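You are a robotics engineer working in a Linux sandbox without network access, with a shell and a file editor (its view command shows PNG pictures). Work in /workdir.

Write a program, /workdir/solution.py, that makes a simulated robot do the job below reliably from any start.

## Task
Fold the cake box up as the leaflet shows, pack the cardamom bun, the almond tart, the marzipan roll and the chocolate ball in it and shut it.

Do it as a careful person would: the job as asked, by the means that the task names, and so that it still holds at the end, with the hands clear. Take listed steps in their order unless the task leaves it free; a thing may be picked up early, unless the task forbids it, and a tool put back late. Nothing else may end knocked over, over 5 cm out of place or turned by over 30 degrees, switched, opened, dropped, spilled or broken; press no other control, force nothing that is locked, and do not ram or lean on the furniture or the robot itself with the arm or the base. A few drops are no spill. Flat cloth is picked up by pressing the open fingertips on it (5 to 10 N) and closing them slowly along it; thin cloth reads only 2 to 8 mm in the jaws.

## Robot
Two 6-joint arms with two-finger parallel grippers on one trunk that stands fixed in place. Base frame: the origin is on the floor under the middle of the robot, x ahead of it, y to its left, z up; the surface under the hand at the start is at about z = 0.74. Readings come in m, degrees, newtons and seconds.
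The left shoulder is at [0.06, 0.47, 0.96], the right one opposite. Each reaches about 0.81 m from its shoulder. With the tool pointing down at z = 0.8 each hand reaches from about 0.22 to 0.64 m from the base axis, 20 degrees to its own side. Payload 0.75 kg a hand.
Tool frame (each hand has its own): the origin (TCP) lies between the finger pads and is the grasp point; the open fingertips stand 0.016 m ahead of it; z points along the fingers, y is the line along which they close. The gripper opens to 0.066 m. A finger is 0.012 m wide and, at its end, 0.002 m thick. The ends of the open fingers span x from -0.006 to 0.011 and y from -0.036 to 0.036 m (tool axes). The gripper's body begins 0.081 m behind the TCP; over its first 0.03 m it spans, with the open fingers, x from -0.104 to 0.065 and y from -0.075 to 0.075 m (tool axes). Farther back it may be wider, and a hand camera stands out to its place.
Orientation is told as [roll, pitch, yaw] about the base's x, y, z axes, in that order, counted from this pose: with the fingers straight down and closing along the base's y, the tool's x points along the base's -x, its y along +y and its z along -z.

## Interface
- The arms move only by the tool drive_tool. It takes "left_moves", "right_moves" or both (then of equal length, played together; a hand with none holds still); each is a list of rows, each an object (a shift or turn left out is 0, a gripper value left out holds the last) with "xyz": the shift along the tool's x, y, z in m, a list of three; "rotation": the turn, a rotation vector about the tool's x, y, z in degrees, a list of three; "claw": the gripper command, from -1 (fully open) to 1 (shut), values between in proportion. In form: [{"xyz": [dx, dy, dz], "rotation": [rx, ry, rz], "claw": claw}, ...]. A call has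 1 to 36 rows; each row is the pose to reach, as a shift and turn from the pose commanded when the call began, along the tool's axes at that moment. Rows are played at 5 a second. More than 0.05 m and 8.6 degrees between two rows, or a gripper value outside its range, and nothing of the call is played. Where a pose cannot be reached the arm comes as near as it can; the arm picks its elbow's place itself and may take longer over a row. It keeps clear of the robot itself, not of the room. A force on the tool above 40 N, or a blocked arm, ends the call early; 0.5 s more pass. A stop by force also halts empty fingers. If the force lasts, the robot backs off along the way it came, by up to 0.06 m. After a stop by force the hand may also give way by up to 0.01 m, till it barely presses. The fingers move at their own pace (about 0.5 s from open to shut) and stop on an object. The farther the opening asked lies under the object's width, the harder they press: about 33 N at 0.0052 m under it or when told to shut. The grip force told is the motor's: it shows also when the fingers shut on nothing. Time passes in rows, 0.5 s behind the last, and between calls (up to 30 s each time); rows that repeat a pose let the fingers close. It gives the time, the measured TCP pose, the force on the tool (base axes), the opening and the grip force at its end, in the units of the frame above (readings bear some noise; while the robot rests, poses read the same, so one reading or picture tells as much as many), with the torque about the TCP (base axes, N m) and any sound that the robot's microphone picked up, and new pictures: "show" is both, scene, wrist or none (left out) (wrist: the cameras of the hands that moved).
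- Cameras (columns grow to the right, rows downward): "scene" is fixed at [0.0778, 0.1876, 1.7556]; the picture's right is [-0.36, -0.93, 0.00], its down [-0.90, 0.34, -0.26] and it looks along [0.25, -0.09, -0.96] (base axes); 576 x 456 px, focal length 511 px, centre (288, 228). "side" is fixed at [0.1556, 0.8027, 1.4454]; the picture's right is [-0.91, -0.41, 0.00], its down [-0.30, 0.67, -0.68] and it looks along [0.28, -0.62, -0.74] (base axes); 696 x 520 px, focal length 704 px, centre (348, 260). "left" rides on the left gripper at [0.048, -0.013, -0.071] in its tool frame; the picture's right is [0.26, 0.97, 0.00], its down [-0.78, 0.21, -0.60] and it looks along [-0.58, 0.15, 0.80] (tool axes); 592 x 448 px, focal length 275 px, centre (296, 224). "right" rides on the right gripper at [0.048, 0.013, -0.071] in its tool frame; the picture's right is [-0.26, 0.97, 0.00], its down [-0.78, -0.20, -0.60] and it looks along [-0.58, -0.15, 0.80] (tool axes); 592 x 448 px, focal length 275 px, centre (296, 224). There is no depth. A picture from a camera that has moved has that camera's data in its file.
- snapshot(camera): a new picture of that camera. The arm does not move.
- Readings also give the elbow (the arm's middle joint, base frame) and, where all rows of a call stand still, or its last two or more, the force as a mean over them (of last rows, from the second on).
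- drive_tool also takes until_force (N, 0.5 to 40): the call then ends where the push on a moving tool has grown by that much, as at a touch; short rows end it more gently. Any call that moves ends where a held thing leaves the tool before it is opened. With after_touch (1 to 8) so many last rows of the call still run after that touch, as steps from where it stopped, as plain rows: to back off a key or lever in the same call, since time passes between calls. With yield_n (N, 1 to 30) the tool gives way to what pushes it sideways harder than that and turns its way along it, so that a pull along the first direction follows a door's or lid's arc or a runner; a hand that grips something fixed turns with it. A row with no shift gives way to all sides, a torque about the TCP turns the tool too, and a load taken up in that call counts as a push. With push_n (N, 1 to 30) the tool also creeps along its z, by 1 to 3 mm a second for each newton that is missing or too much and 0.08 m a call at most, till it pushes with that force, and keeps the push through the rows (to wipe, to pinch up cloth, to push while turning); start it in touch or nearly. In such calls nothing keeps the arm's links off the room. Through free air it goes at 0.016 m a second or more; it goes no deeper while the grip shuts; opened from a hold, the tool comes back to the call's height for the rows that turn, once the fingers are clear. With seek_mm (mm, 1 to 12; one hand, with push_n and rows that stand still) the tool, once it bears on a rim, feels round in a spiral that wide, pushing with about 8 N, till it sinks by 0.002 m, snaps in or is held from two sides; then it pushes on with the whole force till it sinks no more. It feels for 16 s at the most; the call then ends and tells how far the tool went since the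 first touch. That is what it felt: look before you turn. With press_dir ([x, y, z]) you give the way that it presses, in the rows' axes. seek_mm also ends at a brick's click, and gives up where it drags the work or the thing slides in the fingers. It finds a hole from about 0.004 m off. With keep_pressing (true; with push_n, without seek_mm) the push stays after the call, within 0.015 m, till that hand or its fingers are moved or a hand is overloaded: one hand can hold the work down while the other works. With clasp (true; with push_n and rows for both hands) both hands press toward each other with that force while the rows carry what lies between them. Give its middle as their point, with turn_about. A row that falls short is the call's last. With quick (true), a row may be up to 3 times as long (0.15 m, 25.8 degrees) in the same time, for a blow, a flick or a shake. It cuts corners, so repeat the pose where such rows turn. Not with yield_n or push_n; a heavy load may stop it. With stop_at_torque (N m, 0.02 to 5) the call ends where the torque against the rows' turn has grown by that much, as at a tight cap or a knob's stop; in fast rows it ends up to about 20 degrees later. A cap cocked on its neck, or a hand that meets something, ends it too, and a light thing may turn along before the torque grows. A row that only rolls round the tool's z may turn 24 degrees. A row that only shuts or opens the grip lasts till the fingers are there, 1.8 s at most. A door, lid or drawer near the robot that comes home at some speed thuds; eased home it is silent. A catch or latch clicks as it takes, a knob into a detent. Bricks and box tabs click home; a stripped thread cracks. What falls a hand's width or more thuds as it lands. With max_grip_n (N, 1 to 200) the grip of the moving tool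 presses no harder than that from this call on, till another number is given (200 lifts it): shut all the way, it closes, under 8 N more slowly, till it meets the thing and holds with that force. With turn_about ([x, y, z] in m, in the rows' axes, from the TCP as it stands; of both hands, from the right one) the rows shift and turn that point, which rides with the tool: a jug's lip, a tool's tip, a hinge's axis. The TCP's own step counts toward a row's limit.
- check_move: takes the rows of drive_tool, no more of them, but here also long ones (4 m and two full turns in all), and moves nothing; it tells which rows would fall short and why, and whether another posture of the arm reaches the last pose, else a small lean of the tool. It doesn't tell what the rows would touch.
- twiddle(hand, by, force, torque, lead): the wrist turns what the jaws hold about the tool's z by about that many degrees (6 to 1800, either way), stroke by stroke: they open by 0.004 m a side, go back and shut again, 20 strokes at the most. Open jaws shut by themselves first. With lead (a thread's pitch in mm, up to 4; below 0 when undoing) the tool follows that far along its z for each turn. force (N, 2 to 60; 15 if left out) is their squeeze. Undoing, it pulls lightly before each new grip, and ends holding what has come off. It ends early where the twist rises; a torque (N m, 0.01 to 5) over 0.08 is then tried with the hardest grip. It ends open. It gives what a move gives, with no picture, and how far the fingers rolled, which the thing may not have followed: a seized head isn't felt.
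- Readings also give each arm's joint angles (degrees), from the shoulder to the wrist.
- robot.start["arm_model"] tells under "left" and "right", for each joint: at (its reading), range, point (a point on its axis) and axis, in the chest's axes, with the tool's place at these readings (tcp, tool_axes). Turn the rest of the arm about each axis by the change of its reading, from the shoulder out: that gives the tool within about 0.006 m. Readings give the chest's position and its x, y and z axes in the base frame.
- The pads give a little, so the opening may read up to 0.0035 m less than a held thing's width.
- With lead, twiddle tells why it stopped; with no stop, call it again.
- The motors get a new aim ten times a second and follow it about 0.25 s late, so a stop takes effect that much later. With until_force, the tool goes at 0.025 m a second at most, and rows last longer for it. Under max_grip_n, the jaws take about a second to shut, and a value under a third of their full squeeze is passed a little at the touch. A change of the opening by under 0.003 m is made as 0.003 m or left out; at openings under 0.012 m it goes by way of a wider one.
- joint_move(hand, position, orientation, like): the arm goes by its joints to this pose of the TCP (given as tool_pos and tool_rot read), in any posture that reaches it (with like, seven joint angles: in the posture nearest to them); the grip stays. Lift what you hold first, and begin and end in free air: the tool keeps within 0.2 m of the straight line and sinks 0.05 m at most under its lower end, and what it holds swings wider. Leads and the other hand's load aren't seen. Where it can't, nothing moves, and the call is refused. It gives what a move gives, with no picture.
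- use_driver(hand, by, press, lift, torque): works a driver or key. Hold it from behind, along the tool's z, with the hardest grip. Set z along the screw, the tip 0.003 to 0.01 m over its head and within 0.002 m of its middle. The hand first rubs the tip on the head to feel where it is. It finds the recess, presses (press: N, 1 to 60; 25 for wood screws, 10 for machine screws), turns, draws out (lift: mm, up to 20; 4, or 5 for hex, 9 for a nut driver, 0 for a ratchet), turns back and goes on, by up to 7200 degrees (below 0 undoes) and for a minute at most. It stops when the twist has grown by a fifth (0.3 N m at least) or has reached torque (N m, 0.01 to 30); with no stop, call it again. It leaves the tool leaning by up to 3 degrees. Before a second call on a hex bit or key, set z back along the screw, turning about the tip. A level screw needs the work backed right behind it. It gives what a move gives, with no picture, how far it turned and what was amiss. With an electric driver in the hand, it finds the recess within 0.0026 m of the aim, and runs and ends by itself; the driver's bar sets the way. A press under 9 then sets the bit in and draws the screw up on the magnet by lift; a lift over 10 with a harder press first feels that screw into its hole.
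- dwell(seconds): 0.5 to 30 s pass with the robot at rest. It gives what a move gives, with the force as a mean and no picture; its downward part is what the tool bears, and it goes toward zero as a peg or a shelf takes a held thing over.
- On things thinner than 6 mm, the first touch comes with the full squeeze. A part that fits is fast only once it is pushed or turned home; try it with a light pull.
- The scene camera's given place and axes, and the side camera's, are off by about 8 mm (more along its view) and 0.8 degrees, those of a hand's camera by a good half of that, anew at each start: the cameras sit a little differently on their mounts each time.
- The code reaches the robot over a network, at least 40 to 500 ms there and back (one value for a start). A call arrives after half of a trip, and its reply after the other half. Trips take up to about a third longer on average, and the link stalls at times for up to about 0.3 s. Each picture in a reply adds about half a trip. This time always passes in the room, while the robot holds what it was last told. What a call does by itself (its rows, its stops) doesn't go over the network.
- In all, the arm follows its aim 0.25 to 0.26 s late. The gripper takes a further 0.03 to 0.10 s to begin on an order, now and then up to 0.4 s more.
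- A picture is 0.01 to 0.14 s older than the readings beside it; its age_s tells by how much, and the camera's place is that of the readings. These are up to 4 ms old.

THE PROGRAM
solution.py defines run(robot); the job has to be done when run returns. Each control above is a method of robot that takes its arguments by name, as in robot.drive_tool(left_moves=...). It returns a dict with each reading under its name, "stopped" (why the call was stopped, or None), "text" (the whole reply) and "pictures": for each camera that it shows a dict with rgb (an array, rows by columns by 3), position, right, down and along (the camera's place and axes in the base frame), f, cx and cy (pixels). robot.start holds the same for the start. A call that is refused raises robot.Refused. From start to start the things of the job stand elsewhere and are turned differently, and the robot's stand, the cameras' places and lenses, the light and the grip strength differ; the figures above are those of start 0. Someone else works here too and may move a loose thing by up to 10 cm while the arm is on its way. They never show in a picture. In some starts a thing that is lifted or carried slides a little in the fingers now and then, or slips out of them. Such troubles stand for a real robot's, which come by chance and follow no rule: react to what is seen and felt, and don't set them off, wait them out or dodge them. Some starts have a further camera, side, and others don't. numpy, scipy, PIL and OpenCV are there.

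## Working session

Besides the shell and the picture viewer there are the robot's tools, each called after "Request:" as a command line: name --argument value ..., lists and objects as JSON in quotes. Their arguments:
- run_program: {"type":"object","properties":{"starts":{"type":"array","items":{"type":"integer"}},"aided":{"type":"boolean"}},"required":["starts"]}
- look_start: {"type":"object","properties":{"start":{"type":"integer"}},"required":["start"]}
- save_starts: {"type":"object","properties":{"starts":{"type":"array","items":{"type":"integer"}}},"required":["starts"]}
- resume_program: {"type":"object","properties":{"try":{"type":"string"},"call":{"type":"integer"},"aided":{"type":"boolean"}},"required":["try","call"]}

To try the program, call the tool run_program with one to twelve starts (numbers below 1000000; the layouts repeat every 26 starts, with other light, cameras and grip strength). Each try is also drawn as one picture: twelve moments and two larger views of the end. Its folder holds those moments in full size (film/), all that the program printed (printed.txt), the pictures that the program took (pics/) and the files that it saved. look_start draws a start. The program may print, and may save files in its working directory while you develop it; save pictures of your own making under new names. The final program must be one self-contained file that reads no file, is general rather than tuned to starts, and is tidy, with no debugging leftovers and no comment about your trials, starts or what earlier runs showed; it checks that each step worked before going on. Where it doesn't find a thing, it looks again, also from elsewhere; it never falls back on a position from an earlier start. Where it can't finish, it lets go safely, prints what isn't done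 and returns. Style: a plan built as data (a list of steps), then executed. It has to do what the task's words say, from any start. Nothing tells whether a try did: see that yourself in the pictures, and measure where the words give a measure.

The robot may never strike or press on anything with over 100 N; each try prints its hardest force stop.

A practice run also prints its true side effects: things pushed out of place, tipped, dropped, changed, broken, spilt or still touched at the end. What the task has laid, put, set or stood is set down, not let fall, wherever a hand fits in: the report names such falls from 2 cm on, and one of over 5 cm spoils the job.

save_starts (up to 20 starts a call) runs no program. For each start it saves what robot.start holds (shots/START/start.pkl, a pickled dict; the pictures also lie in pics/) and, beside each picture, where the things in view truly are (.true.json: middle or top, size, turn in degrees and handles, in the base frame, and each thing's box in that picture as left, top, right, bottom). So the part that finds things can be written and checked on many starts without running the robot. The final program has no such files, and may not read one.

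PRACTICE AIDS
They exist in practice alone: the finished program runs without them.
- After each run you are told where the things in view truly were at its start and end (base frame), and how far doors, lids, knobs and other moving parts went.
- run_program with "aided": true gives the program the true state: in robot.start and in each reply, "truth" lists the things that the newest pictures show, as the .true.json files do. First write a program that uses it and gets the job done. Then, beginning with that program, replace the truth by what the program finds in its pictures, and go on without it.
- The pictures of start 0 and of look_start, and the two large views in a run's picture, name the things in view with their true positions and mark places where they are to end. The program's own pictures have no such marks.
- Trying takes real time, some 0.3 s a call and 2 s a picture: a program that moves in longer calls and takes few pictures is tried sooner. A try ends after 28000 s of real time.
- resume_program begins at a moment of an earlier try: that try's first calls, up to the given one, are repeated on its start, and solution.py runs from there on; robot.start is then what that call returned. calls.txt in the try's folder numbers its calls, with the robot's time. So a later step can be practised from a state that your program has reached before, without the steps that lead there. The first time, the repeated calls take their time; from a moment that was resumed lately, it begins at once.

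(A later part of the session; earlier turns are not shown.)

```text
start 167: the program ran to its end; ended at 2987 s after 3216 calls; force stops 24, the hardest at 48 N; side effects: none; picture: runs/083_start167/film.png
truly, at the start (base frame, m): cake box middle [0.337, 0.249, 0.741], turned -27.0 degrees; cardamom bun middle [0.488, -0.108, 0.757], turned -142.0 degrees; cake box inside top [0.337, 0.251, 0.743], turned -27.0 degrees; almond tart middle [0.48, -0.232, 0.757], turned -58.0 degrees; marzipan roll middle [0.548, -0.179, 0.756], turned -47.0 degrees; chocolate ball middle [0.421, -0.157, 0.759], turned -142.0 degrees; cake box inner wall middle [0.263, 0.104, 0.741], turned to -0.0 degrees (shut 90.0, open 0.0); cake box wall top middle [0.276, 0.13, 0.741], turned to -0.0 degrees (shut 90.0, open 0.0); cake box front wall middle [0.29, 0.157, 0.741], turned to -0.0 degrees (shut 90.0, open 0.0); cake box right front ear middle [0.396, 0.104, 0.741], turned to -0.0 degrees (shut 90.0, open 0.0); cake tray middle [0.486, -0.17, 0.745], turned -142.0 degrees; cake box left front ear middle [0.185, 0.211, 0.741], turned to -0.0 degrees (shut 90.0, open 0.0); cake box right side middle [0.442, 0.196, 0.741], turned to -0.0 degrees (shut 90.0, open 0.0); cake box left side middle [0.231, 0.302, 0.741], turned to -0.0 degrees (shut 90.0, open 0.0); cake box back wall middle [0.383, 0.341, 0.741], turned to -0.0 degrees (shut 90.0, open 0.0); cake box right back ear middle [0.488, 0.287, 0.741], turned to 0.0 degrees (shut 90.0, open 0.0)
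truly, at the end (base frame, m): cake box middle [0.341, 0.07, 0.741], turned 1.0 degrees; cardamom bun middle [0.364, 0.105, 0.756], turned -109.0 degrees; cake box inside top [0.341, 0.071, 0.743], turned 1.0 degrees; almond tart middle [0.318, 0.044, 0.756], turned -98.0 degrees; marzipan roll middle [0.397, 0.049, 0.755], turned 68.0 degrees; chocolate ball middle [0.293, 0.116, 0.758], turned -148.0 degrees; cake box lid middle [0.34, 0.161, 0.853], turned to 52.3 degrees (shut 90.0, open 0.0); cake box lid flap middle [0.34, 0.129, 0.938], turned to 27.3 degrees (shut 90.0, open 0.0); cake box left lid wing middle [0.253, 0.14, 0.851], turned to 89.5 degrees (shut 90.0, open 0.0); cake box right lid wing middle [0.427, 0.142, 0.851], turned to 90.1 degrees (shut 90.0, open 0.0); cake box back wall middle [0.34, 0.163, 0.762], turned to 51.8 degrees (shut 90.0, open 0.0); cake box left back ear middle [0.277, 0.143, 0.769], turned to 88.5 degrees (shut 90.0, open 0.0); cake tray middle [0.486, -0.17, 0.745], turned -142.0 degrees; cake box right back ear middle [0.403, 0.144, 0.769], turned to 88.7 degrees (shut 90.0, open 0.0); cake box wall top middle [0.342, -0.004, 0.795], turned to 80.8 degrees (shut 90.0, open 0.0); cake box front wall middle [0.342, -0.007, 0.768], turned to 89.5 degrees (shut 90.0, open 0.0)
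truly, parts that move: cake box inner wall turns from 90 (shut) to 0 (open) degrees: -0 at the start, -0 to 109.3 on the way, 98.4 at the end; cake box wall top turns from 90 (shut) to 0 (open) degrees: -0 at the start, -0.2 to 97.1 on the way, 80.8 at the end; cake box front wall turns from 90 (shut) to 0 (open) degrees: -0 at the start, -0.1 to 90.8 on the way, 89.5 at the end; cake box right front ear turns from 90 (shut) to 0 (open) degrees: -0 at the start, -28.7 to 145.6 on the way, 89.6 at the end; cake box left front ear turns from 90 (shut) to 0 (open) degrees: -0 at the start, -27.9 to 151.4 on the way, 89.6 at the end; cake box right side turns from 90 (shut) to 0 (open) degrees: -0 at the start, -0 to 147.1 on the way, 88.8 at the end; cake box left side turns from 90 (shut) to 0 (open) degrees: -0 at the start, -0 to 146.8 on the way, 88.9 at the end; cake box back wall turns from 90 (shut) to 0 (open) degrees: -0 at the start, -1.2 to 90.9 on the way, 51.8 at the end
Could not shut the lid: the flap does not go in.
Not done: shut the lid

start 171: the program ran to its end; ended at 2004 s after 2214 calls; force stops 17, the hardest at 54 N; side effects: cake bun was dropped, not set down; cardamom bun was let fall 5 cm into its place; picture: runs/083_start171/film.png
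truly, at the start (base frame, m): cake box middle [0.307, 0.123, 0.741], turned -18.0 degrees; cardamom bun middle [0.392, -0.297, 0.757], turned -5.0 degrees; cake box inside top [0.308, 0.124, 0.743], turned -18.0 degrees; almond tart middle [0.483, -0.213, 0.757], turned 79.0 degrees; marzipan roll middle [0.397, -0.204, 0.756], turned 90.0 degrees; chocolate ball middle [0.474, -0.308, 0.759], turned -5.0 degrees; cake box front wall middle [0.276, 0.024, 0.741], turned to -0.0 degrees (shut 90.0, open 0.0); cake box right side middle [0.42, 0.087, 0.741], turned to -0.0 degrees (shut 90.0, open 0.0); cake box right front ear middle [0.389, -0.011, 0.741], turned to -0.0 degrees (shut 90.0, open 0.0); cake box wall top middle [0.267, -0.004, 0.741], turned to -0.0 degrees (shut 90.0, open 0.0); cake box inner wall middle [0.258, -0.032, 0.741], turned to -0.0 degrees (shut 90.0, open 0.0); cake box back wall middle [0.338, 0.221, 0.741], turned to -0.0 degrees (shut 90.0, open 0.0); cake box right back ear middle [0.451, 0.185, 0.741], turned to 0.0 degrees (shut 90.0, open 0.0); cake box left side middle [0.195, 0.158, 0.741], turned to -0.0 degrees (shut 90.0, open 0.0); cake tray middle [0.436, -0.254, 0.745], turned -5.0 degrees; cake box left front ear middle [0.164, 0.061, 0.741], turned to -0.0 degrees (shut 90.0, open 0.0)
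truly, at the end (base frame, m): cake box middle [0.337, 0.127, 0.741], turned -5.0 degrees; cardamom bun middle [0.413, -0.276, 0.757], turned 3.0 degrees; cake box inside top [0.337, 0.129, 0.743], turned -5.0 degrees; almond tart middle [0.483, -0.213, 0.757], turned 79.0 degrees; marzipan roll middle [0.397, -0.204, 0.756], turned 90.0 degrees; chocolate ball middle [0.474, -0.308, 0.759], turned -5.0 degrees; cake box lid flap middle [0.356, 0.346, 0.896], turned to 51.0 degrees (shut 90.0, open 0.0); cake tray middle [0.436, -0.254, 0.745], turned -5.0 degrees; cake box left lid wing middle [0.263, 0.292, 0.842], turned to 88.6 degrees (shut 90.0, open 0.0); cake box lid middle [0.351, 0.296, 0.825], turned to 3.0 degrees (shut 90.0, open 0.0); cake box right lid wing middle [0.437, 0.277, 0.842], turned to 90.0 degrees (shut 90.0, open 0.0); cake box back wall middle [0.345, 0.224, 0.759], turned to 40.1 degrees (shut 90.0, open 0.0); cake box left back ear middle [0.281, 0.204, 0.768], turned to 93.0 degrees (shut 90.0, open 0.0); cake box right back ear middle [0.405, 0.193, 0.768], turned to 94.0 degrees (shut 90.0, open 0.0); cake box right front ear middle [0.393, 0.049, 0.768], turned to 89.6 degrees (shut 90.0, open 0.0); cake box wall top middle [0.331, 0.054, 0.795], turned to 86.3 degrees (shut 90.0, open 0.0)
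truly, parts that move: cake box front wall turns from 90 (shut) to 0 (open) degrees: -0 at the start, -0.1 to 91 on the way, 89.5 at the end; cake box right side turns from 90 (shut) to 0 (open) degrees: -0 at the start, -0 to 154.2 on the way, 89.9 at the end; cake box right front ear turns from 90 (shut) to 0 (open) degrees: -0 at the start, -46.8 to 142.6 on the way, 89.6 at the end; cake box wall top turns from 90 (shut) to 0 (open) degrees: -0 at the start, -0.2 to 97.4 on the way, 86.3 at the end; cake box inner wall turns from 90 (shut) to 0 (open) degrees: -0 at the start, -0 to 109.4 on the way, 92.9 at the end; cake box back wall turns from 90 (shut) to 0 (open) degrees: -0 at the start, -0.9 to 90.6 on the way, 40.1 at the end; cake box right back ear turns from 90 (shut) to 0 (open) degrees: 0 at the start, -46.8 to 169.8 on the way, 94 at the end; cake box left side turns from 90 (shut) to 0 (open) degrees: -0 at the start, -0 to 151.7 on the way, 89.9 at the end
Could not pack the cardamom bun: it slipped from the fingers.
Not done: pack the cardamom bun; pack the almond tart; pack the marzipan roll; pack the chocolate ball; shut the lid

start 173: the program ran to its end; ended at 2074 s after 2229 calls; force stops 12, the hardest at 44 N; side effects: none; picture: runs/083_start173/film.png
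truly, at the start (base frame, m): cake box middle [0.457, 0.19, 0.741], turned -19.0 degrees; cardamom bun middle [0.461, -0.105, 0.757], turned 176.0 degrees; cake box inside top [0.458, 0.191, 0.743], turned -19.0 degrees; almond tart middle [0.372, -0.191, 0.757], turned -100.0 degrees; marzipan roll middle [0.458, -0.198, 0.756], turned -89.0 degrees; chocolate ball middle [0.378, -0.097, 0.759], turned 176.0 degrees; cake box left front ear middle [0.312, 0.131, 0.741], turned to -0.0 degrees (shut 90.0, open 0.0); cake tray middle [0.418, -0.149, 0.745], turned 176.0 degrees; cake box left side middle [0.346, 0.228, 0.741], turned to -0.0 degrees (shut 90.0, open 0.0); cake box front wall middle [0.424, 0.092, 0.741], turned to -0.0 degrees (shut 90.0, open 0.0); cake box wall top middle [0.414, 0.064, 0.741], turned to -0.0 degrees (shut 90.0, open 0.0); cake box inner wall middle [0.404, 0.036, 0.741], turned to -0.0 degrees (shut 90.0, open 0.0); cake box left back ear middle [0.38, 0.325, 0.741], turned to 0.0 degrees (shut 90.0, open 0.0); cake box right front ear middle [0.535, 0.054, 0.741], turned to -0.0 degrees (shut 90.0, open 0.0); cake box back wall middle [0.491, 0.287, 0.741], turned to -0.0 degrees (shut 90.0, open 0.0); cake box right side middle [0.569, 0.151, 0.741], turned to -0.0 degrees (shut 90.0, open 0.0)
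truly, at the end (base frame, m): cake box middle [0.335, 0.104, 0.742], turned -6.0 degrees; cardamom bun middle [0.461, -0.105, 0.757], turned 176.0 degrees; cake box inside top [0.335, 0.105, 0.743], turned -6.0 degrees; almond tart middle [0.372, -0.191, 0.757], turned -100.0 degrees; marzipan roll middle [0.458, -0.198, 0.756], turned -89.0 degrees; chocolate ball middle [0.378, -0.097, 0.759], turned 176.0 degrees; cake box lid flap middle [0.365, 0.386, 0.76], turned to 58.7 degrees (shut 90.0, open 0.0); cake box left lid wing middle [0.268, 0.316, 0.762], turned to 85.5 degrees (shut 90.0, open 0.0); cake box lid middle [0.356, 0.304, 0.742], turned to -0.0 degrees (shut 90.0, open 0.0); cake box right lid wing middle [0.444, 0.298, 0.762], turned to 87.2 degrees (shut 90.0, open 0.0); cake box left back ear middle [0.279, 0.188, 0.77], turned to 80.5 degrees (shut 90.0, open 0.0); cake box back wall middle [0.346, 0.206, 0.742], turned to 0.0 degrees (shut 90.0, open 0.0); cake box right back ear middle [0.405, 0.175, 0.768], turned to 80.4 degrees (shut 90.0, open 0.0); cake tray middle [0.418, -0.149, 0.745], turned 176.0 degrees; cake box left side middle [0.242, 0.113, 0.768], turned to 85.8 degrees (shut 90.0, open 0.0); cake box wall top middle [0.323, -0.006, 0.787], turned to 34.9 degrees (shut 90.0, open 0.0)
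truly, parts that move: cake box left front ear turns from 90 (shut) to 0 (open) degrees: -0 at the start, -21.8 to 151.6 on the way, 87.1 at the end; cake box left side turns from 90 (shut) to 0 (open) degrees: -0 at the start, -0 to 144.1 on the way, 85.8 at the end; cake box front wall turns from 90 (shut) to 0 (open) degrees: -0 at the start, -0.1 to 91.6 on the way, 51.6 at the end; cake box wall top turns from 90 (shut) to 0 (open) degrees: -0 at the start, -0.1 to 61.5 on the way, 34.9 at the end; cake box inner wall turns from 90 (shut) to 0 (open) degrees: -0 at the start, -0.1 to 126.8 on the way, 72.6 at the end; cake box left back ear turns from 90 (shut) to 0 (open) degrees: 0 at the start, -21.8 to 144.4 on the way, 80.5 at the end; cake box right front ear turns from 90 (shut) to 0 (open) degrees: -0 at the start, -68.7 to 145 on the way, 87.1 at the end; cake box back wall turns from 90 (shut) to 0 (open) degrees: -0 at the start, -0.8 to 6 on the way, 0 at the end
Could not roll the inner wall over and click it home: it did not stay.
Not done: roll the inner wall over and click it home; set the back ears square; raise the back wall and lid; pack the cardamom bun; pack the almond tart; pack the marzipan roll; pack the chocolate ball; shut the lid

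start 175: the program ran to its end; ended at 2399 s after 2192 calls; force stops 19, the hardest at 59 N; side effects: none; picture: runs/083_start175/film.png
truly, at the start (base frame, m): cake box middle [0.314, 0.13, 0.741], turned -5.0 degrees; cardamom bun middle [0.374, -0.297, 0.757], turned 47.0 degrees; cake box inside top [0.314, 0.132, 0.743], turned -5.0 degrees; almond tart middle [0.364, -0.173, 0.757], turned 131.0 degrees; marzipan roll middle [0.304, -0.236, 0.756], turned 142.0 degrees; chocolate ball middle [0.433, -0.238, 0.759], turned 47.0 degrees; cake box front wall middle [0.305, 0.027, 0.741], turned to -0.0 degrees (shut 90.0, open 0.0); cake box wall top middle [0.303, -0.002, 0.741], turned to -0.0 degrees (shut 90.0, open 0.0); cake box right front ear middle [0.423, 0.018, 0.741], turned to -0.0 degrees (shut 90.0, open 0.0); cake box inner wall middle [0.3, -0.032, 0.741], turned to -0.0 degrees (shut 90.0, open 0.0); cake box right side middle [0.432, 0.12, 0.741], turned to -0.0 degrees (shut 90.0, open 0.0); cake tray middle [0.367, -0.236, 0.745], turned 47.0 degrees; cake box left front ear middle [0.188, 0.038, 0.741], turned to -0.0 degrees (shut 90.0, open 0.0); cake box left side middle [0.196, 0.14, 0.741], turned to -0.0 degrees (shut 90.0, open 0.0); cake box back wall middle [0.323, 0.233, 0.741], turned to -0.0 degrees (shut 90.0, open 0.0); cake box right back ear middle [0.44, 0.223, 0.741], turned to 0.0 degrees (shut 90.0, open 0.0)
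truly, at the end (base frame, m): cake box middle [0.346, 0.117, 0.741], turned -4.0 degrees; cardamom bun middle [0.371, 0.146, 0.756], turned 163.0 degrees; cake box inside top [0.346, 0.118, 0.743], turned -4.0 degrees; almond tart middle [0.322, 0.099, 0.756], turned 81.0 degrees; marzipan roll middle [0.394, 0.092, 0.755], turned 61.0 degrees; chocolate ball middle [0.303, 0.162, 0.758], turned 38.0 degrees; cake tray middle [0.367, -0.236, 0.745], turned 47.0 degrees; cake box left back ear middle [0.289, 0.194, 0.768], turned to 90.5 degrees (shut 90.0, open 0.0); cake box back wall middle [0.352, 0.194, 0.768], turned to 87.9 degrees (shut 90.0, open 0.0); cake box right back ear middle [0.413, 0.185, 0.768], turned to 90.6 degrees (shut 90.0, open 0.0); cake box lid middle [0.346, 0.124, 0.791], turned to 94.7 degrees (shut 90.0, open 0.0); cake box left lid wing middle [0.259, 0.128, 0.771], turned to 88.5 degrees (shut 90.0, open 0.0); cake box left side middle [0.254, 0.124, 0.768], turned to 89.8 degrees (shut 90.0, open 0.0); cake box right lid wing middle [0.433, 0.115, 0.771], turned to 89.8 degrees (shut 90.0, open 0.0); cake box right side middle [0.437, 0.11, 0.768], turned to 89.8 degrees (shut 90.0, open 0.0); cake box wall top middle [0.34, 0.043, 0.795], turned to 84.6 degrees (shut 90.0, open 0.0)
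truly, parts that move: cake box front wall turns from 90 (shut) to 0 (open) degrees: -0 at the start, -0.1 to 90.5 on the way, 89.5 at the end; cake box wall top turns from 90 (shut) to 0 (open) degrees: -0 at the start, -0.1 to 97.2 on the way, 84.6 at the end; cake box right front ear turns from 90 (shut) to 0 (open) degrees: -0 at the start, -35.4 to 147 on the way, 89.6 at the end; cake box inner wall turns from 90 (shut) to 0 (open) degrees: -0 at the start, -0 to 109.4 on the way, 95.8 at the end; cake box right side turns from 90 (shut) to 0 (open) degrees: -0 at the start, -0 to 148.4 on the way, 89.8 at the end; cake box left front ear turns from 90 (shut) to 0 (open) degrees: -0 at the start, -43.6 to 151.5 on the way, 89.6 at the end; cake box left side turns from 90 (shut) to 0 (open) degrees: -0 at the start, -0 to 150.5 on the way, 89.8 at the end; cake box back wall turns from 90 (shut) to 0 (open) degrees: -0 at the start, -1.3 to 91 on the way, 87.9 at the end
The box is folded, packed and shut.

start 179: the program ran to its end; ended at 1751 s after 1587 calls; force stops 15, the hardest at 45 N; side effects: none; picture: runs/083_start179/film.png
truly, at the start (base frame, m): cake box middle [0.448, 0.181, 0.741], turned 2.0 degrees; cardamom bun middle [0.414, -0.101, 0.757], turned 160.0 degrees; cake box inside top [0.448, 0.183, 0.743], turned 2.0 degrees; almond tart middle [0.305, -0.16, 0.757], turned -116.0 degrees; marzipan roll middle [0.386, -0.19, 0.756], turned -105.0 degrees; chocolate ball middle [0.337, -0.07, 0.759], turned 160.0 degrees; cake box left side middle [0.33, 0.177, 0.741], turned to -0.0 degrees (shut 90.0, open 0.0); cake box left back ear middle [0.326, 0.28, 0.741], turned to 0.0 degrees (shut 90.0, open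 0.0); cake box back wall middle [0.444, 0.285, 0.741], turned to -0.0 degrees (shut 90.0, open 0.0); cake tray middle [0.361, -0.132, 0.745], turned 160.0 degrees; cake box left front ear middle [0.333, 0.075, 0.741], turned to -0.0 degrees (shut 90.0, open 0.0); cake box front wall middle [0.451, 0.078, 0.741], turned to -0.0 degrees (shut 90.0, open 0.0); cake box wall top middle [0.452, 0.048, 0.741], turned to -0.0 degrees (shut 90.0, open 0.0); cake box inner wall middle [0.453, 0.019, 0.741], turned to -0.0 degrees (shut 90.0, open 0.0); cake box right side middle [0.566, 0.185, 0.741], turned to -0.0 degrees (shut 90.0, open 0.0); cake box left lid wing middle [0.334, 0.382, 0.741], turned to 0.0 degrees (shut 90.0, open 0.0)
truly, at the end (base frame, m): cake box middle [0.342, 0.101, 0.741], turned -7.0 degrees; cardamom bun middle [0.364, 0.133, 0.756], turned 171.0 degrees; cake box inside top [0.342, 0.103, 0.743], turned -7.0 degrees; almond tart middle [0.315, 0.092, 0.756], turned -102.0 degrees; marzipan roll middle [0.39, 0.082, 0.755], turned -121.0 degrees; chocolate ball middle [0.298, 0.152, 0.758], turned 135.0 degrees; cake box left back ear middle [0.289, 0.182, 0.768], turned to 89.5 degrees (shut 90.0, open 0.0); cake box back wall middle [0.352, 0.178, 0.768], turned to 87.8 degrees (shut 90.0, open 0.0); cake tray middle [0.361, -0.136, 0.745], turned 162.0 degrees; cake box right back ear middle [0.413, 0.166, 0.768], turned to 89.5 degrees (shut 90.0, open 0.0); cake box lid middle [0.343, 0.108, 0.791], turned to 94.9 degrees (shut 90.0, open 0.0); cake box left lid wing middle [0.256, 0.117, 0.771], turned to 90.2 degrees (shut 90.0, open 0.0); cake box left side middle [0.251, 0.113, 0.768], turned to 89.7 degrees (shut 90.0, open 0.0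); cake box right lid wing middle [0.429, 0.095, 0.771], turned to 88.2 degrees (shut 90.0, open 0.0); cake box right side middle [0.433, 0.09, 0.768], turned to 89.7 degrees (shut 90.0, open 0.0); cake box wall top middle [0.332, 0.029, 0.795], turned to 82.5 degrees (shut 90.0, open 0.0)
truly, parts that move: cake box left side turns from 90 (shut) to 0 (open) degrees: -0 at the start, -0 to 149 on the way, 89.7 at the end; cake box left back ear turns from 90 (shut) to 0 (open) degrees: 0 at the start, -37.2 to 146.6 on the way, 89.5 at the end; cake box back wall turns from 90 (shut) to 0 (open) degrees: -0 at the start, -0.2 to 90.9 on the way, 87.8 at the end; cake box left front ear turns from 90 (shut) to 0 (open) degrees: -0 at the start, -37.2 to 150.9 on the way, 89.6 at the end; cake box front wall turns from 90 (shut) to 0 (open) degrees: -0 at the start, -0.2 to 90.7 on the way, 89.6 at the end; cake box wall top turns from 90 (shut) to 0 (open) degrees: -0 at the start, -0.1 to 97.3 on the way, 82.5 at the end; cake box inner wall turns from 90 (shut) to 0 (open) degrees: -0 at the start, -0 to 109.6 on the way, 97.7 at the end; cake box right side turns from 90 (shut) to 0 (open) degrees: -0 at the start, -0 to 150 on the way, 89.7 at the end
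The box is folded, packed and shut.

start 181: the program ran to its end; ended at 2569 s after 2256 calls; force stops 25, the hardest at 54 N; side effects: none; picture: runs/083_start181/film.png
truly, at the start (base frame, m): cake box middle [0.384, 0.087, 0.741], turned -10.0 degrees; cardamom bun middle [0.497, -0.261, 0.757], turned 96.0 degrees; cake box inside top [0.384, 0.089, 0.743], turned -10.0 degrees; almond tart middle [0.397, -0.189, 0.757], turned -180.0 degrees; marzipan roll middle [0.405, -0.275, 0.756], turned -169.0 degrees; chocolate ball middle [0.491, -0.179, 0.759], turned 96.0 degrees; cake tray middle [0.446, -0.227, 0.745], turned 96.0 degrees; cake box inner wall middle [0.356, -0.073, 0.741], turned to -0.0 degrees (shut 90.0, open 0.0); cake box front wall middle [0.366, -0.015, 0.741], turned to -0.0 degrees (shut 90.0, open 0.0); cake box wall top middle [0.361, -0.044, 0.741], turned to -0.0 degrees (shut 90.0, open 0.0); cake box left side middle [0.267, 0.107, 0.741], turned to -0.0 degrees (shut 90.0, open 0.0); cake box left front ear middle [0.25, 0.006, 0.741], turned to -0.0 degrees (shut 90.0, open 0.0); cake box right side middle [0.5, 0.067, 0.741], turned to -0.0 degrees (shut 90.0, open 0.0); cake box back wall middle [0.401, 0.189, 0.741], turned to -0.0 degrees (shut 90.0, open 0.0); cake box right front ear middle [0.483, -0.034, 0.741], turned to -0.0 degrees (shut 90.0, open 0.0); cake box left back ear middle [0.285, 0.208, 0.741], turned to 0.0 degrees (shut 90.0, open 0.0)
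truly, at the end (base frame, m): cake box middle [0.366, 0.07, 0.741], turned -4.0 degrees; cardamom bun middle [0.391, 0.094, 0.756], turned 143.0 degrees; cake box inside top [0.366, 0.072, 0.743], turned -4.0 degrees; almond tart middle [0.342, 0.059, 0.756], turned -101.0 degrees; marzipan roll middle [0.421, 0.053, 0.755], turned -121.0 degrees; chocolate ball middle [0.312, 0.108, 0.758], turned 102.0 degrees; cake box lid flap middle [0.378, 0.238, 0.923], turned to 61.7 degrees (shut 90.0, open 0.0); cake box left lid wing middle [0.287, 0.208, 0.854], turned to 85.1 degrees (shut 90.0, open 0.0); cake box lid middle [0.377, 0.218, 0.842], turned to 18.9 degrees (shut 90.0, open 0.0); cake box right lid wing middle [0.467, 0.195, 0.854], turned to 76.3 degrees (shut 90.0, open 0.0); cake tray middle [0.446, -0.227, 0.745], turned 96.0 degrees; cake box back wall middle [0.373, 0.166, 0.76], turned to 43.8 degrees (shut 90.0, open 0.0); cake box left back ear middle [0.309, 0.146, 0.768], turned to 93.6 degrees (shut 90.0, open 0.0); cake box right back ear middle [0.434, 0.136, 0.768], turned to 95.3 degrees (shut 90.0, open 0.0); cake box wall top middle [0.36, -0.003, 0.795], turned to 86.8 degrees (shut 90.0, open 0.0); cake box left side middle [0.274, 0.077, 0.768], turned to 89.7 degrees (shut 90.0, open 0.0)
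truly, parts that move: cake box inner wall turns from 90 (shut) to 0 (open) degrees: -0 at the start, -0.3 to 109.2 on the way, 92.4 at the end; cake box front wall turns from 90 (shut) to 0 (open) degrees: -0 at the start, -0.1 to 91.4 on the way, 89.5 at the end; cake box wall top turns from 90 (shut) to 0 (open) degrees: -0 at the start, -0.1 to 96.5 on the way, 86.8 at the end; cake box left side turns from 90 (shut) to 0 (open) degrees: -0 at the start, -0 to 150.8 on the way, 89.7 at the end; cake box left front ear turns from 90 (shut) to 0 (open) degrees: -0 at the start, -44.1 to 150.5 on the way, 89.6 at the end; cake box right side turns from 90 (shut) to 0 (open) degrees: -0 at the start, -0 to 148.1 on the way, 89.1 at the end; cake box back wall turns from 90 (shut) to 0 (open) degrees: -0 at the start, -1.3 to 91.3 on the way, 43.8 at the end; cake box right front ear turns from 90 (shut) to 0 (open) degrees: -0 at the start, -33.3 to 141 on the way, 89.6 at the end
Could not shut the lid: the left hand does not reach [0.45 0.06 0.97].
Not done: shut the lid
```

```bash
cd /workdir && for s in 157 158 160 161 163 166 167 171 173 175 179 181; do echo "## $s: $(grep -c PIN runs/083_start$s/log.txt) pins; skip=$(grep -c 'SKIP' runs/083_start$s/log.txt)"; grep -- '--- FAILED' runs/083_start$s/log.txt | cut -c1-150 | awk '{ $3=""; print }' | sort | uniq -c | sort -rn | head -12; done
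```

```text
## 157: 13 pins; skip=0
      2 --- FAILED  Failed the flap does not go in shut_lid<run<run<<module><_run_code
      1 --- FAILED  Unreachable the left hand does not reach [0.45 0.18 0.74] joints<follow<plan<pinch_up<pinch_up
      1 --- FAILED  Unreachable the left hand does not reach [0.43 0.35 0.74] joints<follow<plan<pinch_up<pinch_up
      1 --- FAILED  Failed it slipped from the fingers bring<pack<run<run<<module>
## 158: 14 pins; skip=0
      3 --- FAILED  Moved the box has been moved make_sure<glance<tip_lid_over<shut_lid<run
      3 --- FAILED  Failed the box is nowhere to be seen find<look<survey<run<run
      1 --- FAILED  Failed the lid does not go down lower<tuck_flap<<genexpr><shut_lid<run
## 160: 7 pins; skip=0
      1 --- FAILED  Unreachable the left hand does not reach [0.43 0.35 0.74] joints<follow<plan<pinch_up<pinch_up
      1 --- FAILED  Unreachable the left hand does not reach [0.37 0.21 0.74] joints<follow<plan<pinch_up<pinch_up
## 161: 13 pins; skip=0
      1 --- FAILED  Unreachable the left hand does not reach [0.42 0.38 0.74] joints<follow<plan<pinch_up<pinch_up
## 163: 14 pins; skip=0
      1 --- FAILED  Unreachable the left hand would fall short play<pinch_up<pinch_up<bend<run
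      1 --- FAILED  Unreachable the left hand does not reach [0.43 0.36 0.76] joints<follow<plan<<genexpr><ease
      1 --- FAILED  Unreachable the left hand does not reach [0.43 0.36 0.75] joints<follow<plan<<genexpr><ease
      1 --- FAILED  Failed the flap does not go in shut_lid<run<run<<module><_run_code
## 166: 9 pins; skip=0
      1 --- FAILED  Unreachable the left hand does not reach [0.43 0.36 0.74] joints<follow<plan<pinch_up<pinch_up
## 167: 38 pins; skip=0
      4 --- FAILED  Failed the flap does not go in shut_lid<run<run<<module><_run_code
      1 --- FAILED  Failed it slipped from the fingers bring<pack<run<run<<module>
## 171: 15 pins; skip=0
      7 --- FAILED  Unreachable the right hand does not reach [ 0.3 -0.35 0.98] joints<arc<travel<park<look
      5 --- FAILED  Unreachable the right hand does not reach [ 0.35 -0.01 0.79] joints<follow<plan<bring<pack
      1 --- FAILED  Unreachable the right hand does not reach [ 0.3 -0.35 0.98] joints<arc<travel<park<run
      1 --- FAILED  Unreachable the left hand does not reach [0.43 0.35 0.74] joints<follow<plan<pinch_up<pinch_up
      1 --- FAILED  Failed it slipped from the fingers bring<pack<run<run<<module>
      1 --- FAILED  Failed it has been moved pack<run<run<<module><_run_code
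## 173: 11 pins; skip=0
      1 --- FAILED  Unreachable the right hand does not reach [0.41 0.04 0.74] joints<follow<plan<land<hold_down
      1 --- FAILED  Unreachable the left hand does not reach [0.47 0.18 0.74] joints<follow<plan<pinch_up<pinch_up
## 175: 15 pins; skip=0
      1 --- FAILED  Unreachable the left hand does not reach [0.44 0.17 0.74] joints<follow<plan<pinch_up<pinch_up
## 179: 11 pins; skip=0
## 181: 15 pins; skip=0
      3 --- FAILED  Unreachable the left hand does not reach [0.45 0.06 0.97] joints<arc<travel<carry<place
      1 --- FAILED  Unreachable the left hand does not reach [0.44 0.18 0.74] joints<follow<plan<pinch_up<pinch_up
      1 --- FAILED  Unreachable the left hand does not reach [0.43 0.35 0.74] joints<follow<plan<pinch_up<pinch_up
      1 --- FAILED  Failed the lid does not go down lower<tuck_flap<<genexpr><shut_lid<run
      1 --- FAILED  Failed it has been moved pack<run<run<<module><_run_code
```

```bash
cd /workdir && cat fin/g_pack.py
```

```text
# ------------------------------------------------------------------------------------- the lid

def on_lid(wall, lid, along, inside=0):
    """The place on the lid so far along it and off its inner face, as seen from the back wall's hinge."""
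    return 53.4 * polar(wall) + along * polar(wall + lid) + inside * polar(wall + lid + 90) + (0, 1.5)


def lid_angles(job):
    return [job.angle(name) for name in ('back wall', 'lid', 'flap')]


def loosen_lid(job, wall, lid):
    job.loose = [{'back wall': wall, 'lid': lid}, {'flap': (30, 96)}]


def back_ears(job):
    return min(job.angle(f'{side} back ear') for side in SIDES)


def flatten_ears(job, spot):
    """Fold the back ears flat to the sides once more: the rising back wall jams under an ear that sticks out."""
    place(job, spot)
    job.park('left')
    job.hold_down('right', (0, -70, 58), 90, 35, 180, 12, JAWS)
    for name, sx in (('left back ear', -1), ('right back ear', 1)):
        if job.angle(name) < 85:
            way = [job.aim((sx * (91.4 - 40 * sin(angle)), 73.3 + 40 * cos(angle), 36), -90, 15, 90, 0)
                   for angle in np.linspace(job.angle(name) - 32, 153, 9)]
            job.travel('left', raised(way[0], 0.04))
            job.loose.append({name: (60, 108)})
            job.move('left', way[:1], hold=1, free=True)
            job.move('left', way, speed=12, hold=10)
            job.move('left', [way[-3], way[-5], raised(way[-5], 0.045)], speed=15)
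    job.lift('right')
    job.look(lambda: job.aim((0, 120, 130), 0, 0, 0, JAWS))


def hoist_lid(job):
    """Pull the lid up by its flap, taut, so that the back wall's crease gives and the lid's stays straight."""
    hinge, (wall, lid, flap) = Hinge(job, 'back wall'), lid_angles(job)

    def holding(wall, lid, flap, claw=0, pull=0, above=0):
        place = on_lid(wall, lid, 143) + (20 + above) * polar(wall + lid + flap)
        return hinge.aim(place, wall + lid + flap - 90, claw, pull * polar(wall + lid + 15))

    loosen_lid(job, (0, 40), (-3, 24))
    job.travel('left', holding(wall, lid, flap, 34, above=70))
    job.move('left', [holding(wall, lid, flap, 34)], speed=15, hold=1, free=True)
    job.move('left', [holding(wall, lid, flap)], hold=5)
    if job.arms['left'].width < 0.6:
        raise Moved('the fingers missed the flap')
    job.move('left', [holding(max(a, wall), 8, np.interp(a, (0, 50), (flap, 45)), pull=min(5, a / 3))
                      for a in (6, 12, 20, 30)], speed=15, hold=2)
    job.move('left', [holding(a, 8, f, pull=5) for a, f in ((42, 45), (52, 43), (62, 40))], speed=15, hold=5)
    job.move('left', [holding(45, 7, 45, pull=2), holding(24, 3, flap), holding(24, 3, flap, 36),
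                      holding(24, 3, flap, 36), holding(24, 3, flap, 36, above=50)], speed=15, hold=1)
    job.expect({'back wall': 22})
    job.survey()


def push_lid_up(job):
    """Push the back wall upright from behind the lid's far end, and let it spring back."""
    hinge, (wall, lid, _) = Hinge(job, 'back wall'), lid_angles(job)
    edge = on_lid(wall, lid, 143)

    def behind(wall, lid, force=0):
        return hinge.aim(on_lid(wall, lid, 127, -4), -50, 0, force * polar(wall + lid + 70))

    loosen_lid(job, (9, 60), (-3, 24))
    job.travel('left', hinge.aim(edge + (45, 30), -50, 0))
    job.move('left', [hinge.aim(edge + (16, -26), -50)], hold=1, free=True)
    job.move('left', [behind(a, lid + 4, 1.5) for a in np.linspace(wall - 3, 65, 5)], speed=20, hold=1)
    job.move('left', [behind(a, 12, 2) for a in (75, 85, 94)], speed=15, hold=15)
    job.move('left', [behind(a, 6) for a in (80, 65, 50, 38)] + [hinge.aim(on_lid(38, 6, 127, -4) + (40, 0), -50)],
             hold=1)
    job.expect({'back wall': 42})
    job.survey()


def raise_lid(job, spot):
    """Break the back wall's crease while the box is empty and the right hand can hold its floor."""
    place(job, spot)
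    job.park('left')
    job.hold_down('right', (-35, 20, 3), 90, 22, 90, 18)
    if job.angle('back wall') < 14:
        hoist_lid(job)
    if job.angle('back wall') >= 14 and job.arms['right'].aim.force.any():
        push_lid_up(job)
    job.lift('right', 0.1)


def on_wall(job, lean, push, down=2):
    """The open left hand astride the lid's hinge: one finger behind the back wall, the other over the lid."""
    return Hinge(job, 'back wall').aim((2.2, 45.5), -lean, JAWS, (-push, -down), JAWS / 2)


def tip_lid_over(job):
    """The left hand stands the back wall up and tips the lid forward, while the right keeps the box in place."""
    hinge, (wall, lid, _) = Hinge(job, 'back wall'), lid_angles(job)

    def stop(y=-82, z=40, push=0):
        return job.aim((0, y, z), 90, 45, 180, JAWS)._replace(force=job.vector(0, push))

    def under_lid(wall, bend, along, force=0, gap=0):
        bend = min(lid, 12) + bend
        push = force * polar(wall + bend + 90) + (0, -1.5 * (force > 1))
        return hinge.aim(on_lid(wall, bend, along, -3.5 - gap), -68, JAWS, push, -JAWS / 2)

    job.travel('right', stop(-112, 90))
    job.glance('right')
    job.move('right', [stop(-92)], hold=1, free=True)
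    job.move('right', [stop()], speed=5, hold=1)
    loosen_lid(job, (30, 96), (-3, 96))
    start = under_lid(wall, 0, 75, gap=10)
    job.travel('left', start._replace(place=start.place + job.vector(0, 0.085, 0.01)))
    job.move('left', [start], speed=20, hold=1, free=True)
    job.move('left', [under_lid(wall + 3, 0, 75, 1), under_lid(68, 4, 70, 1.5)], speed=10, hold=2)
    job.rig.move({'left': [under_lid(80, 7, 64, 2), under_lid(90, 10, 58, 2.5)], 'right': [stop(push=1)]}, 10, hold=2)
    job.rig.move({'left': [on_wall(job, 64, 4.5, 1.5)], 'right': [stop(push=3.5)]}, 6, hold=2)
    for lean in (46, 30):
        job.move('left', [on_wall(job, lean, 4.5)], swing=2.5, hold=2)
    job.rig.move({'left': [on_wall(job, 30, 0.5)], 'right': [stop()]}, hold=2)
    job.move('right', [stop(-115, 45), stop(-150, 110)], speed=15)


def lid_rise(job):
    """The lid's slope, as the left hand astride its hinge feels it."""
    inner, outer = (job.local(job.arms['left'].finger(sign)) for sign in (-1, 1))
    return heading((outer[1] - inner[1] - 2.5, inner[2] - 54))


def tucked(job):
    return job.angle('lid') > 72 and job.angle('flap') > 80


def shut(job):
    wall, lid, _ = lid_angles(job)
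    return wall > 83 and wall + lid > 176.5


def tuck_flap(job):
    """The right hand's upper finger folds the flap in until its lower one meets the front wall. The left
    hand bears against that and lowers the lid. True if the flap has gone in."""
    hinge, lean = Hinge(job, 'back wall'), 30

    def fingers(place, push=0, above=42, ahead=17.5):
        """The upper fingertip is at a place, so far above and ahead of the lower one."""
        width = np.hypot(ahead, above)
        return hinge.aim(place, heading((ahead, above)), width, (push, 0), width / 2)

    def lower(rise, push, aim):
        nonlocal lean
        for _ in range(4):
            lean = np.clip(lean + 0.9 * (rise - lid_rise(job)), rise - 8, 36)
            hold = on_wall(job, lean, max(0.5, push - 0.7))
            hold = hold._replace(place=hold.place - shift)
            job.rig.move({'left': [hold], 'right': [aim]}, speed=5, swing=2.5, hold=1)
            if lid_rise(job) < rise + 2:
                return
        raise Failed('the lid does not go down')

    shift, flap = np.zeros(3), job.angle('flap')
    lower(25, 0, fingers((-205, 150)))
    shift = job.vector(0, job.local(job.arms['left'].finger(1))[1] - 78.8) / 1000
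    job.box[:2] += 1000 * shift[:2]
    lid = 90 - lid_rise(job)
    hanging = 90 + lid + flap
    touch = on_lid(90, lid, 143) + 27 * polar(hanging) + 2 * polar(hanging - 90)
    job.move('right', [fingers(touch + 16 * polar(hanging - 90))], speed=15, hold=1, free=True)
    job.move('right', [fingers(touch)], speed=8)
    lower(24, 2, fingers((-145, 92), 2))
    for rise, height, ahead in ((24, 90, 17.5), (19, 78, 15.5), (13, 65, 12.5)):
        lower(rise, 4.5, fingers((ahead - 155.5, height), 4.5, min(42, height - 42), ahead))
    lower(12, 0, fingers((-148, 67), 0, 23, 12.5))
    job.move('right', [fingers((-185, 85), 0, 40), fingers((-205, 130))], speed=15, hold=1)
    job.expect({'back wall': 89, 'lid': 91 - lid_rise(job), 'flap': 100})
    pictures = [job.rig.picture('right'), job.rig.picture('scene')]
    job.box = fit_box(pictures, job.box, [{'lid': (69, 90), 'flap': (30, 111)}]).state
    return tucked(job)


def press_lid(job):
    """Press the lid's front edge home, take the left hand away and let the creases settle."""
    def over(z, down=0):
        return job.aim((0, -52, z), 90, 45, 90, 0)._replace(force=-down * UP)

    job.travel('right', over(115))
    job.move('right', [over(85), over(55, 8)], speed=6, hold=5)
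    away = raised(job.arms['left'].aim, 0)
    if away.place[2] < TABLE + 0.1:
        job.ease('left', [away._replace(place=away.place + job.vector(0, y, z))
                          for y, z in ((0.015, 0.004), (0.08, 0.12))], speed=20, hold=1)
    job.rig.dwell(15)
    job.ease('right', [over(58), over(100), job.aim((0, -120, 170), 90, 45, 90)], speed=8, hold=1)
    job.rig.dwell(5)


def shut_lid(job, spot):
    if tucked(job):
        job.park('left')
    else:
        place(job, spot)
        tip_lid_over(job)
        if not any(tuck_flap(job) for _ in range(3)):
            raise Failed('the flap does not go in')
    press_lid(job)
    job.expect({'back wall': 88, 'lid': 92, 'flap': 88})
    job.loose = [{'back wall': (30, 96), 'lid': (30, 99)}, {'flap': (30, 96)}]
    job.survey()


# ------------------------------------------------------------------------------------ the cakes

FOOT = TABLE + 0.004


def overlook(job, place, height):
    """A picture from the right hand's camera, held straight over a place."""
    for lean, spin in product((20, 28, 36), (150, 180, 120)):
        axes = leaning(spin - 90, lean, spin + 180)
        aim = Aim(place + height * UP + axes @ (TIP - mount('right', np.zeros(6))[0]), axes, JAWS)
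        if job.arms['right'].reaches(aim):
            job.travel('right', aim)
            return job.rig.picture('right')
    raise Unreachable('the right hand cannot look there')


def locate_cake(job, cake):
    """Look for a cake over the tray, then wherever the scene camera suggests, then all round."""
    if job.tray is None:
        job.park('right')
        scene = job.rig.picture('scene')
        seen = [find_cake(scene, each, np.array([0.42, -0.22, FOOT]), 220) for each in CAKES.values()]
        job.tray = np.median([sighting.place for sighting in seen], 0)
    places = [job.tray, job.at(0, -110, 4), job.at(0, -20, 4), job.tray + [0.09, 0, 0], job.tray - [0.09, 0, 0],
              job.tray - [0, 0.12, 0]]
    for place in places:
        with suppress(Unreachable):
            seen = find_cake(overlook(job, place, 0.27), cake, place, 170)
            if seen.match > 0.38:
                return seen
    raise Failed('it is nowhere to be seen')


def in_box(job, place):
    x, y, _ = job.local(place)
    return abs(x) < 78 and abs(y) < 60


def grasp(cake, foot, lean, spin):
    """The Aim at which the pads lie on both sides of a cake's widest part."""
    ahead = (cake.girth - 6) * np.tan(np.radians(lean))
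    return Aim(foot + np.r_[ahead * polar(spin - 90), 6] / 1000, leaning(spin - 90, lean, spin))


def pack(job, name, spot):
    """Take a cake gently from the tray and set it down in its slot."""
    cake, arm = CAKES[name], job.arms['right']
    place(job, spot)
    job.park('left')
    seen = locate_cake(job, cake)
    if in_box(job, seen.place):
        job.packed.add(name)
        return
    at_rest = np.linalg.norm(seen.place - job.sighted.get(name, 0)) < 0.004
    job.sighted[name] = seen.place

    def put(lean):
        return grasp(cake, job.at(*cake.slot[:2], 3.5), lean, cake.slot[2] + job.box[2])

    lean = next((lean for lean in range(20, 36, 3) if arm.reaches(put(lean), raised(put(lean), 0.075))), 36)
    length, width = 2 * half_sizes(cake)
    goal, gape = arm.joints(put(lean)), max(40, width + 10)
    spins = seen.yaw + np.array([90, 270]) if length > width else np.arange(0, 360, 15)
    spins = [spin for spin in spins if arm.reaches(grasp(cake, seen.place, lean, spin))]
    if not spins:
        raise Failed('it lies out of reach')
    spin = min(spins, key=lambda s: np.abs(arm.joints(grasp(cake, seen.place, lean, s), goal) - goal)[3:].sum())
    take = grasp(cake, seen.place, lean, spin)._replace(claw=gape)
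    job.travel('right', raised(take, 0.045))
    close_up = find_cake(job.rig.picture('right'), cake, seen.place, 24)
    along, aside, _ = (close_up.place - seen.place) @ take.axes
    if close_up.match > 0.3 and abs(aside) < 0.006 and abs(along) < 0.012:
        take = take._replace(place=take.place + 0.5 * aside * take.axes[:, 1])
    elif not at_rest:
        raise Failed('it has been moved')
    job.make_sure()
    job.move('right', [raised(take, 0.022)], speed=12, hold=1, free=True)
    job.move('right', [take], speed=7, hold=1, free=True)

    def holds():
        return 0.6 * width < arm.width < width + 4 and arm.squeeze > 0.8

    def set_down(aim):
        job.move('right', [raised(aim, 0.015)], speed=12, hold=1, free=True)
        job.move('right', [aim], speed=5, hold=1)
        job.move('right', [aim._replace(claw=gape)], hold=3)
        back = aim._replace(place=aim.place - 0.02 * aim.axes[:, 2])
        job.move('right', [back, raised(back, 0.085)], speed=15, hold=1, grip=200)

    def bring(aims, **how):
        job.move('right', aims, **how)
        if not holds():
            raise Failed('it slipped from the fingers')

    def level(end):
        way = job.rig.arc('right', arm.aim, end)
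        return [aim._replace(place=on) for aim, on in zip(way, ramp(arm.aim.place, end.place, len(way)))]

    gate = put(lean)._replace(place=put(lean).place - job.vector(0, cake.slot[1] + 135) / 1000)
    take = take._replace(claw=None)
    bring([take._replace(claw=0)], hold=9, grip=3)
    try:
        bring([raised(take, 0.043)], speed=12)
        bring(level(raised(gate, 0.043)), speed=25)
        bring([raised(gate, 0.072), raised(put(lean), 0.072)], speed=22, hold=1, free=True)
    except Failed:
        if holds():
            job.move('right', level(raised(take, arm.aim.place[2] - take.place[2])), speed=22)
            set_down(take)
        raise
    set_down(put(lean))
    seen = find_cake(job.rig.picture('right'), cake, job.at(*cake.slot[:2], 3), 45)
    if seen.match > 0.25 and in_box(job, seen.place):
        job.packed.add(name)


# ------------------------------------------------------------------------------------- the plan

SIDE_RIGHT = Spot((370, 180, 2), (285, 140, -12), (390, 240, 16), [(150, 0)])
LID_EDGES = Spot((372, 150, 5), (338, 125, 0), (398, 205, 12))
SIDE_LEFT = Spot((418, 210, 0), (402, 186, -10), (440, 250, 5))
EARS_LEFT = Spot((390, 220, 0), (362, 181, -7), (420, 250, 7))
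EARS_RIGHT = Spot((360, 220, 0), (311, 181, -7), (385, 245, 7), [(155, -60), (155, 60)])
WEDGING = Spot((360, 215, 0), (335, 121, -7), (385, 237, 7), [(0, -200)])
PACKING = Spot((335, 110, -5), (311, 91, -10), (354, 128, 0))
FILLED = Spot((335, 110, -5), (303, 80, -15), (362, 135, 5))

# act(job, *details) is tried until done(job) holds. If it never does, the job goes on only if enough(job) holds.
Step = namedtuple('Step', 'what act details done enough tries', defaults=(None, 4))


def stays(name, least):
    return lambda job: job.angle(name) >= least


def crease(name, goal, least, spot, most=None):
    return Step(f'fold the {name} up', bend, (name, goal, spot, most), stays(name, goal), stays(name, least), 3)


def ear(side, end, goal, spot):
    name = f'{side} {end} ear'
    return Step(f'turn the {name} in', turn_in_ear, (side, end, goal, spot), stays(name, goal), stays(name, 55), 2)


def packing(name):
    return Step(f'pack the {name}', pack, (name, FILLED), lambda job: name in job.packed, tries=7)


PLAN = [
    Step('find the blank', calibrate, (), lambda job: job.room is not None),
    crease('right side', 58, 50, SIDE_RIGHT),
    crease('right wing', 82, 74, LID_EDGES),
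    crease('flap', 42, 30, LID_EDGES, most=98),
    crease('left side', 58, 50, SIDE_LEFT),
    crease('left wing', 82, 74, SIDE_LEFT),
    crease('inner wall', 7, 6, SIDE_LEFT),
    crease('left side', 86, 78, EARS_LEFT),
    ear('left', 'back', 66, EARS_LEFT),
    ear('left', 'front', 76, EARS_LEFT),
    crease('right side', 86, 78, EARS_RIGHT),
    ear('right', 'back', 66, EARS_RIGHT),
    ear('right', 'front', 76, EARS_RIGHT),
    Step('lift the front wall', wedge_front, (WEDGING,), stays('front wall', 25)),
    Step('roll the inner wall over and click it home', lock_front, (PACKING,), locked, rolled, 5),
    Step('set the back ears square', flatten_ears, (PACKING,), lambda job: back_ears(job) >= 83,
         lambda job: back_ears(job) >= 70, 2),
    Step('raise the back wall and lid', raise_lid, (PACKING,), stays('back wall', 33), stays('back wall', 20)),
    *map(packing, CAKES),
    Step('shut the lid', shut_lid, (FILLED,), shut)]


def carry_out(job, step):
    """Try a step until it is done; tells why it isn't, or None."""
    def holds(check):
        return check and not job.loose and check(job)

    trouble = 'it did not stay'
    for _ in range(step.tries):
        if holds(step.done):
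            return None
        try:
            step.act(job, *step.details)
        except Failed as failure:
            trouble = str(failure)
            job.let_go()
            with suppress(Failed):
                job.survey()
    return None if holds(step.done) or holds(step.enough) else trouble


def run(robot):
    job = Job(robot)
    for i, step in enumerate(PLAN):
        trouble = carry_out(job, step)
        if trouble:
            print(f'Could not {step.what}: {trouble}.')
            print('Not done:', '; '.join(left.what for left in PLAN[i:]))
            break
    else:
        print('The box is folded, packed and shut.')
    with suppress(Failed):
        job.park('left', 'right')
```

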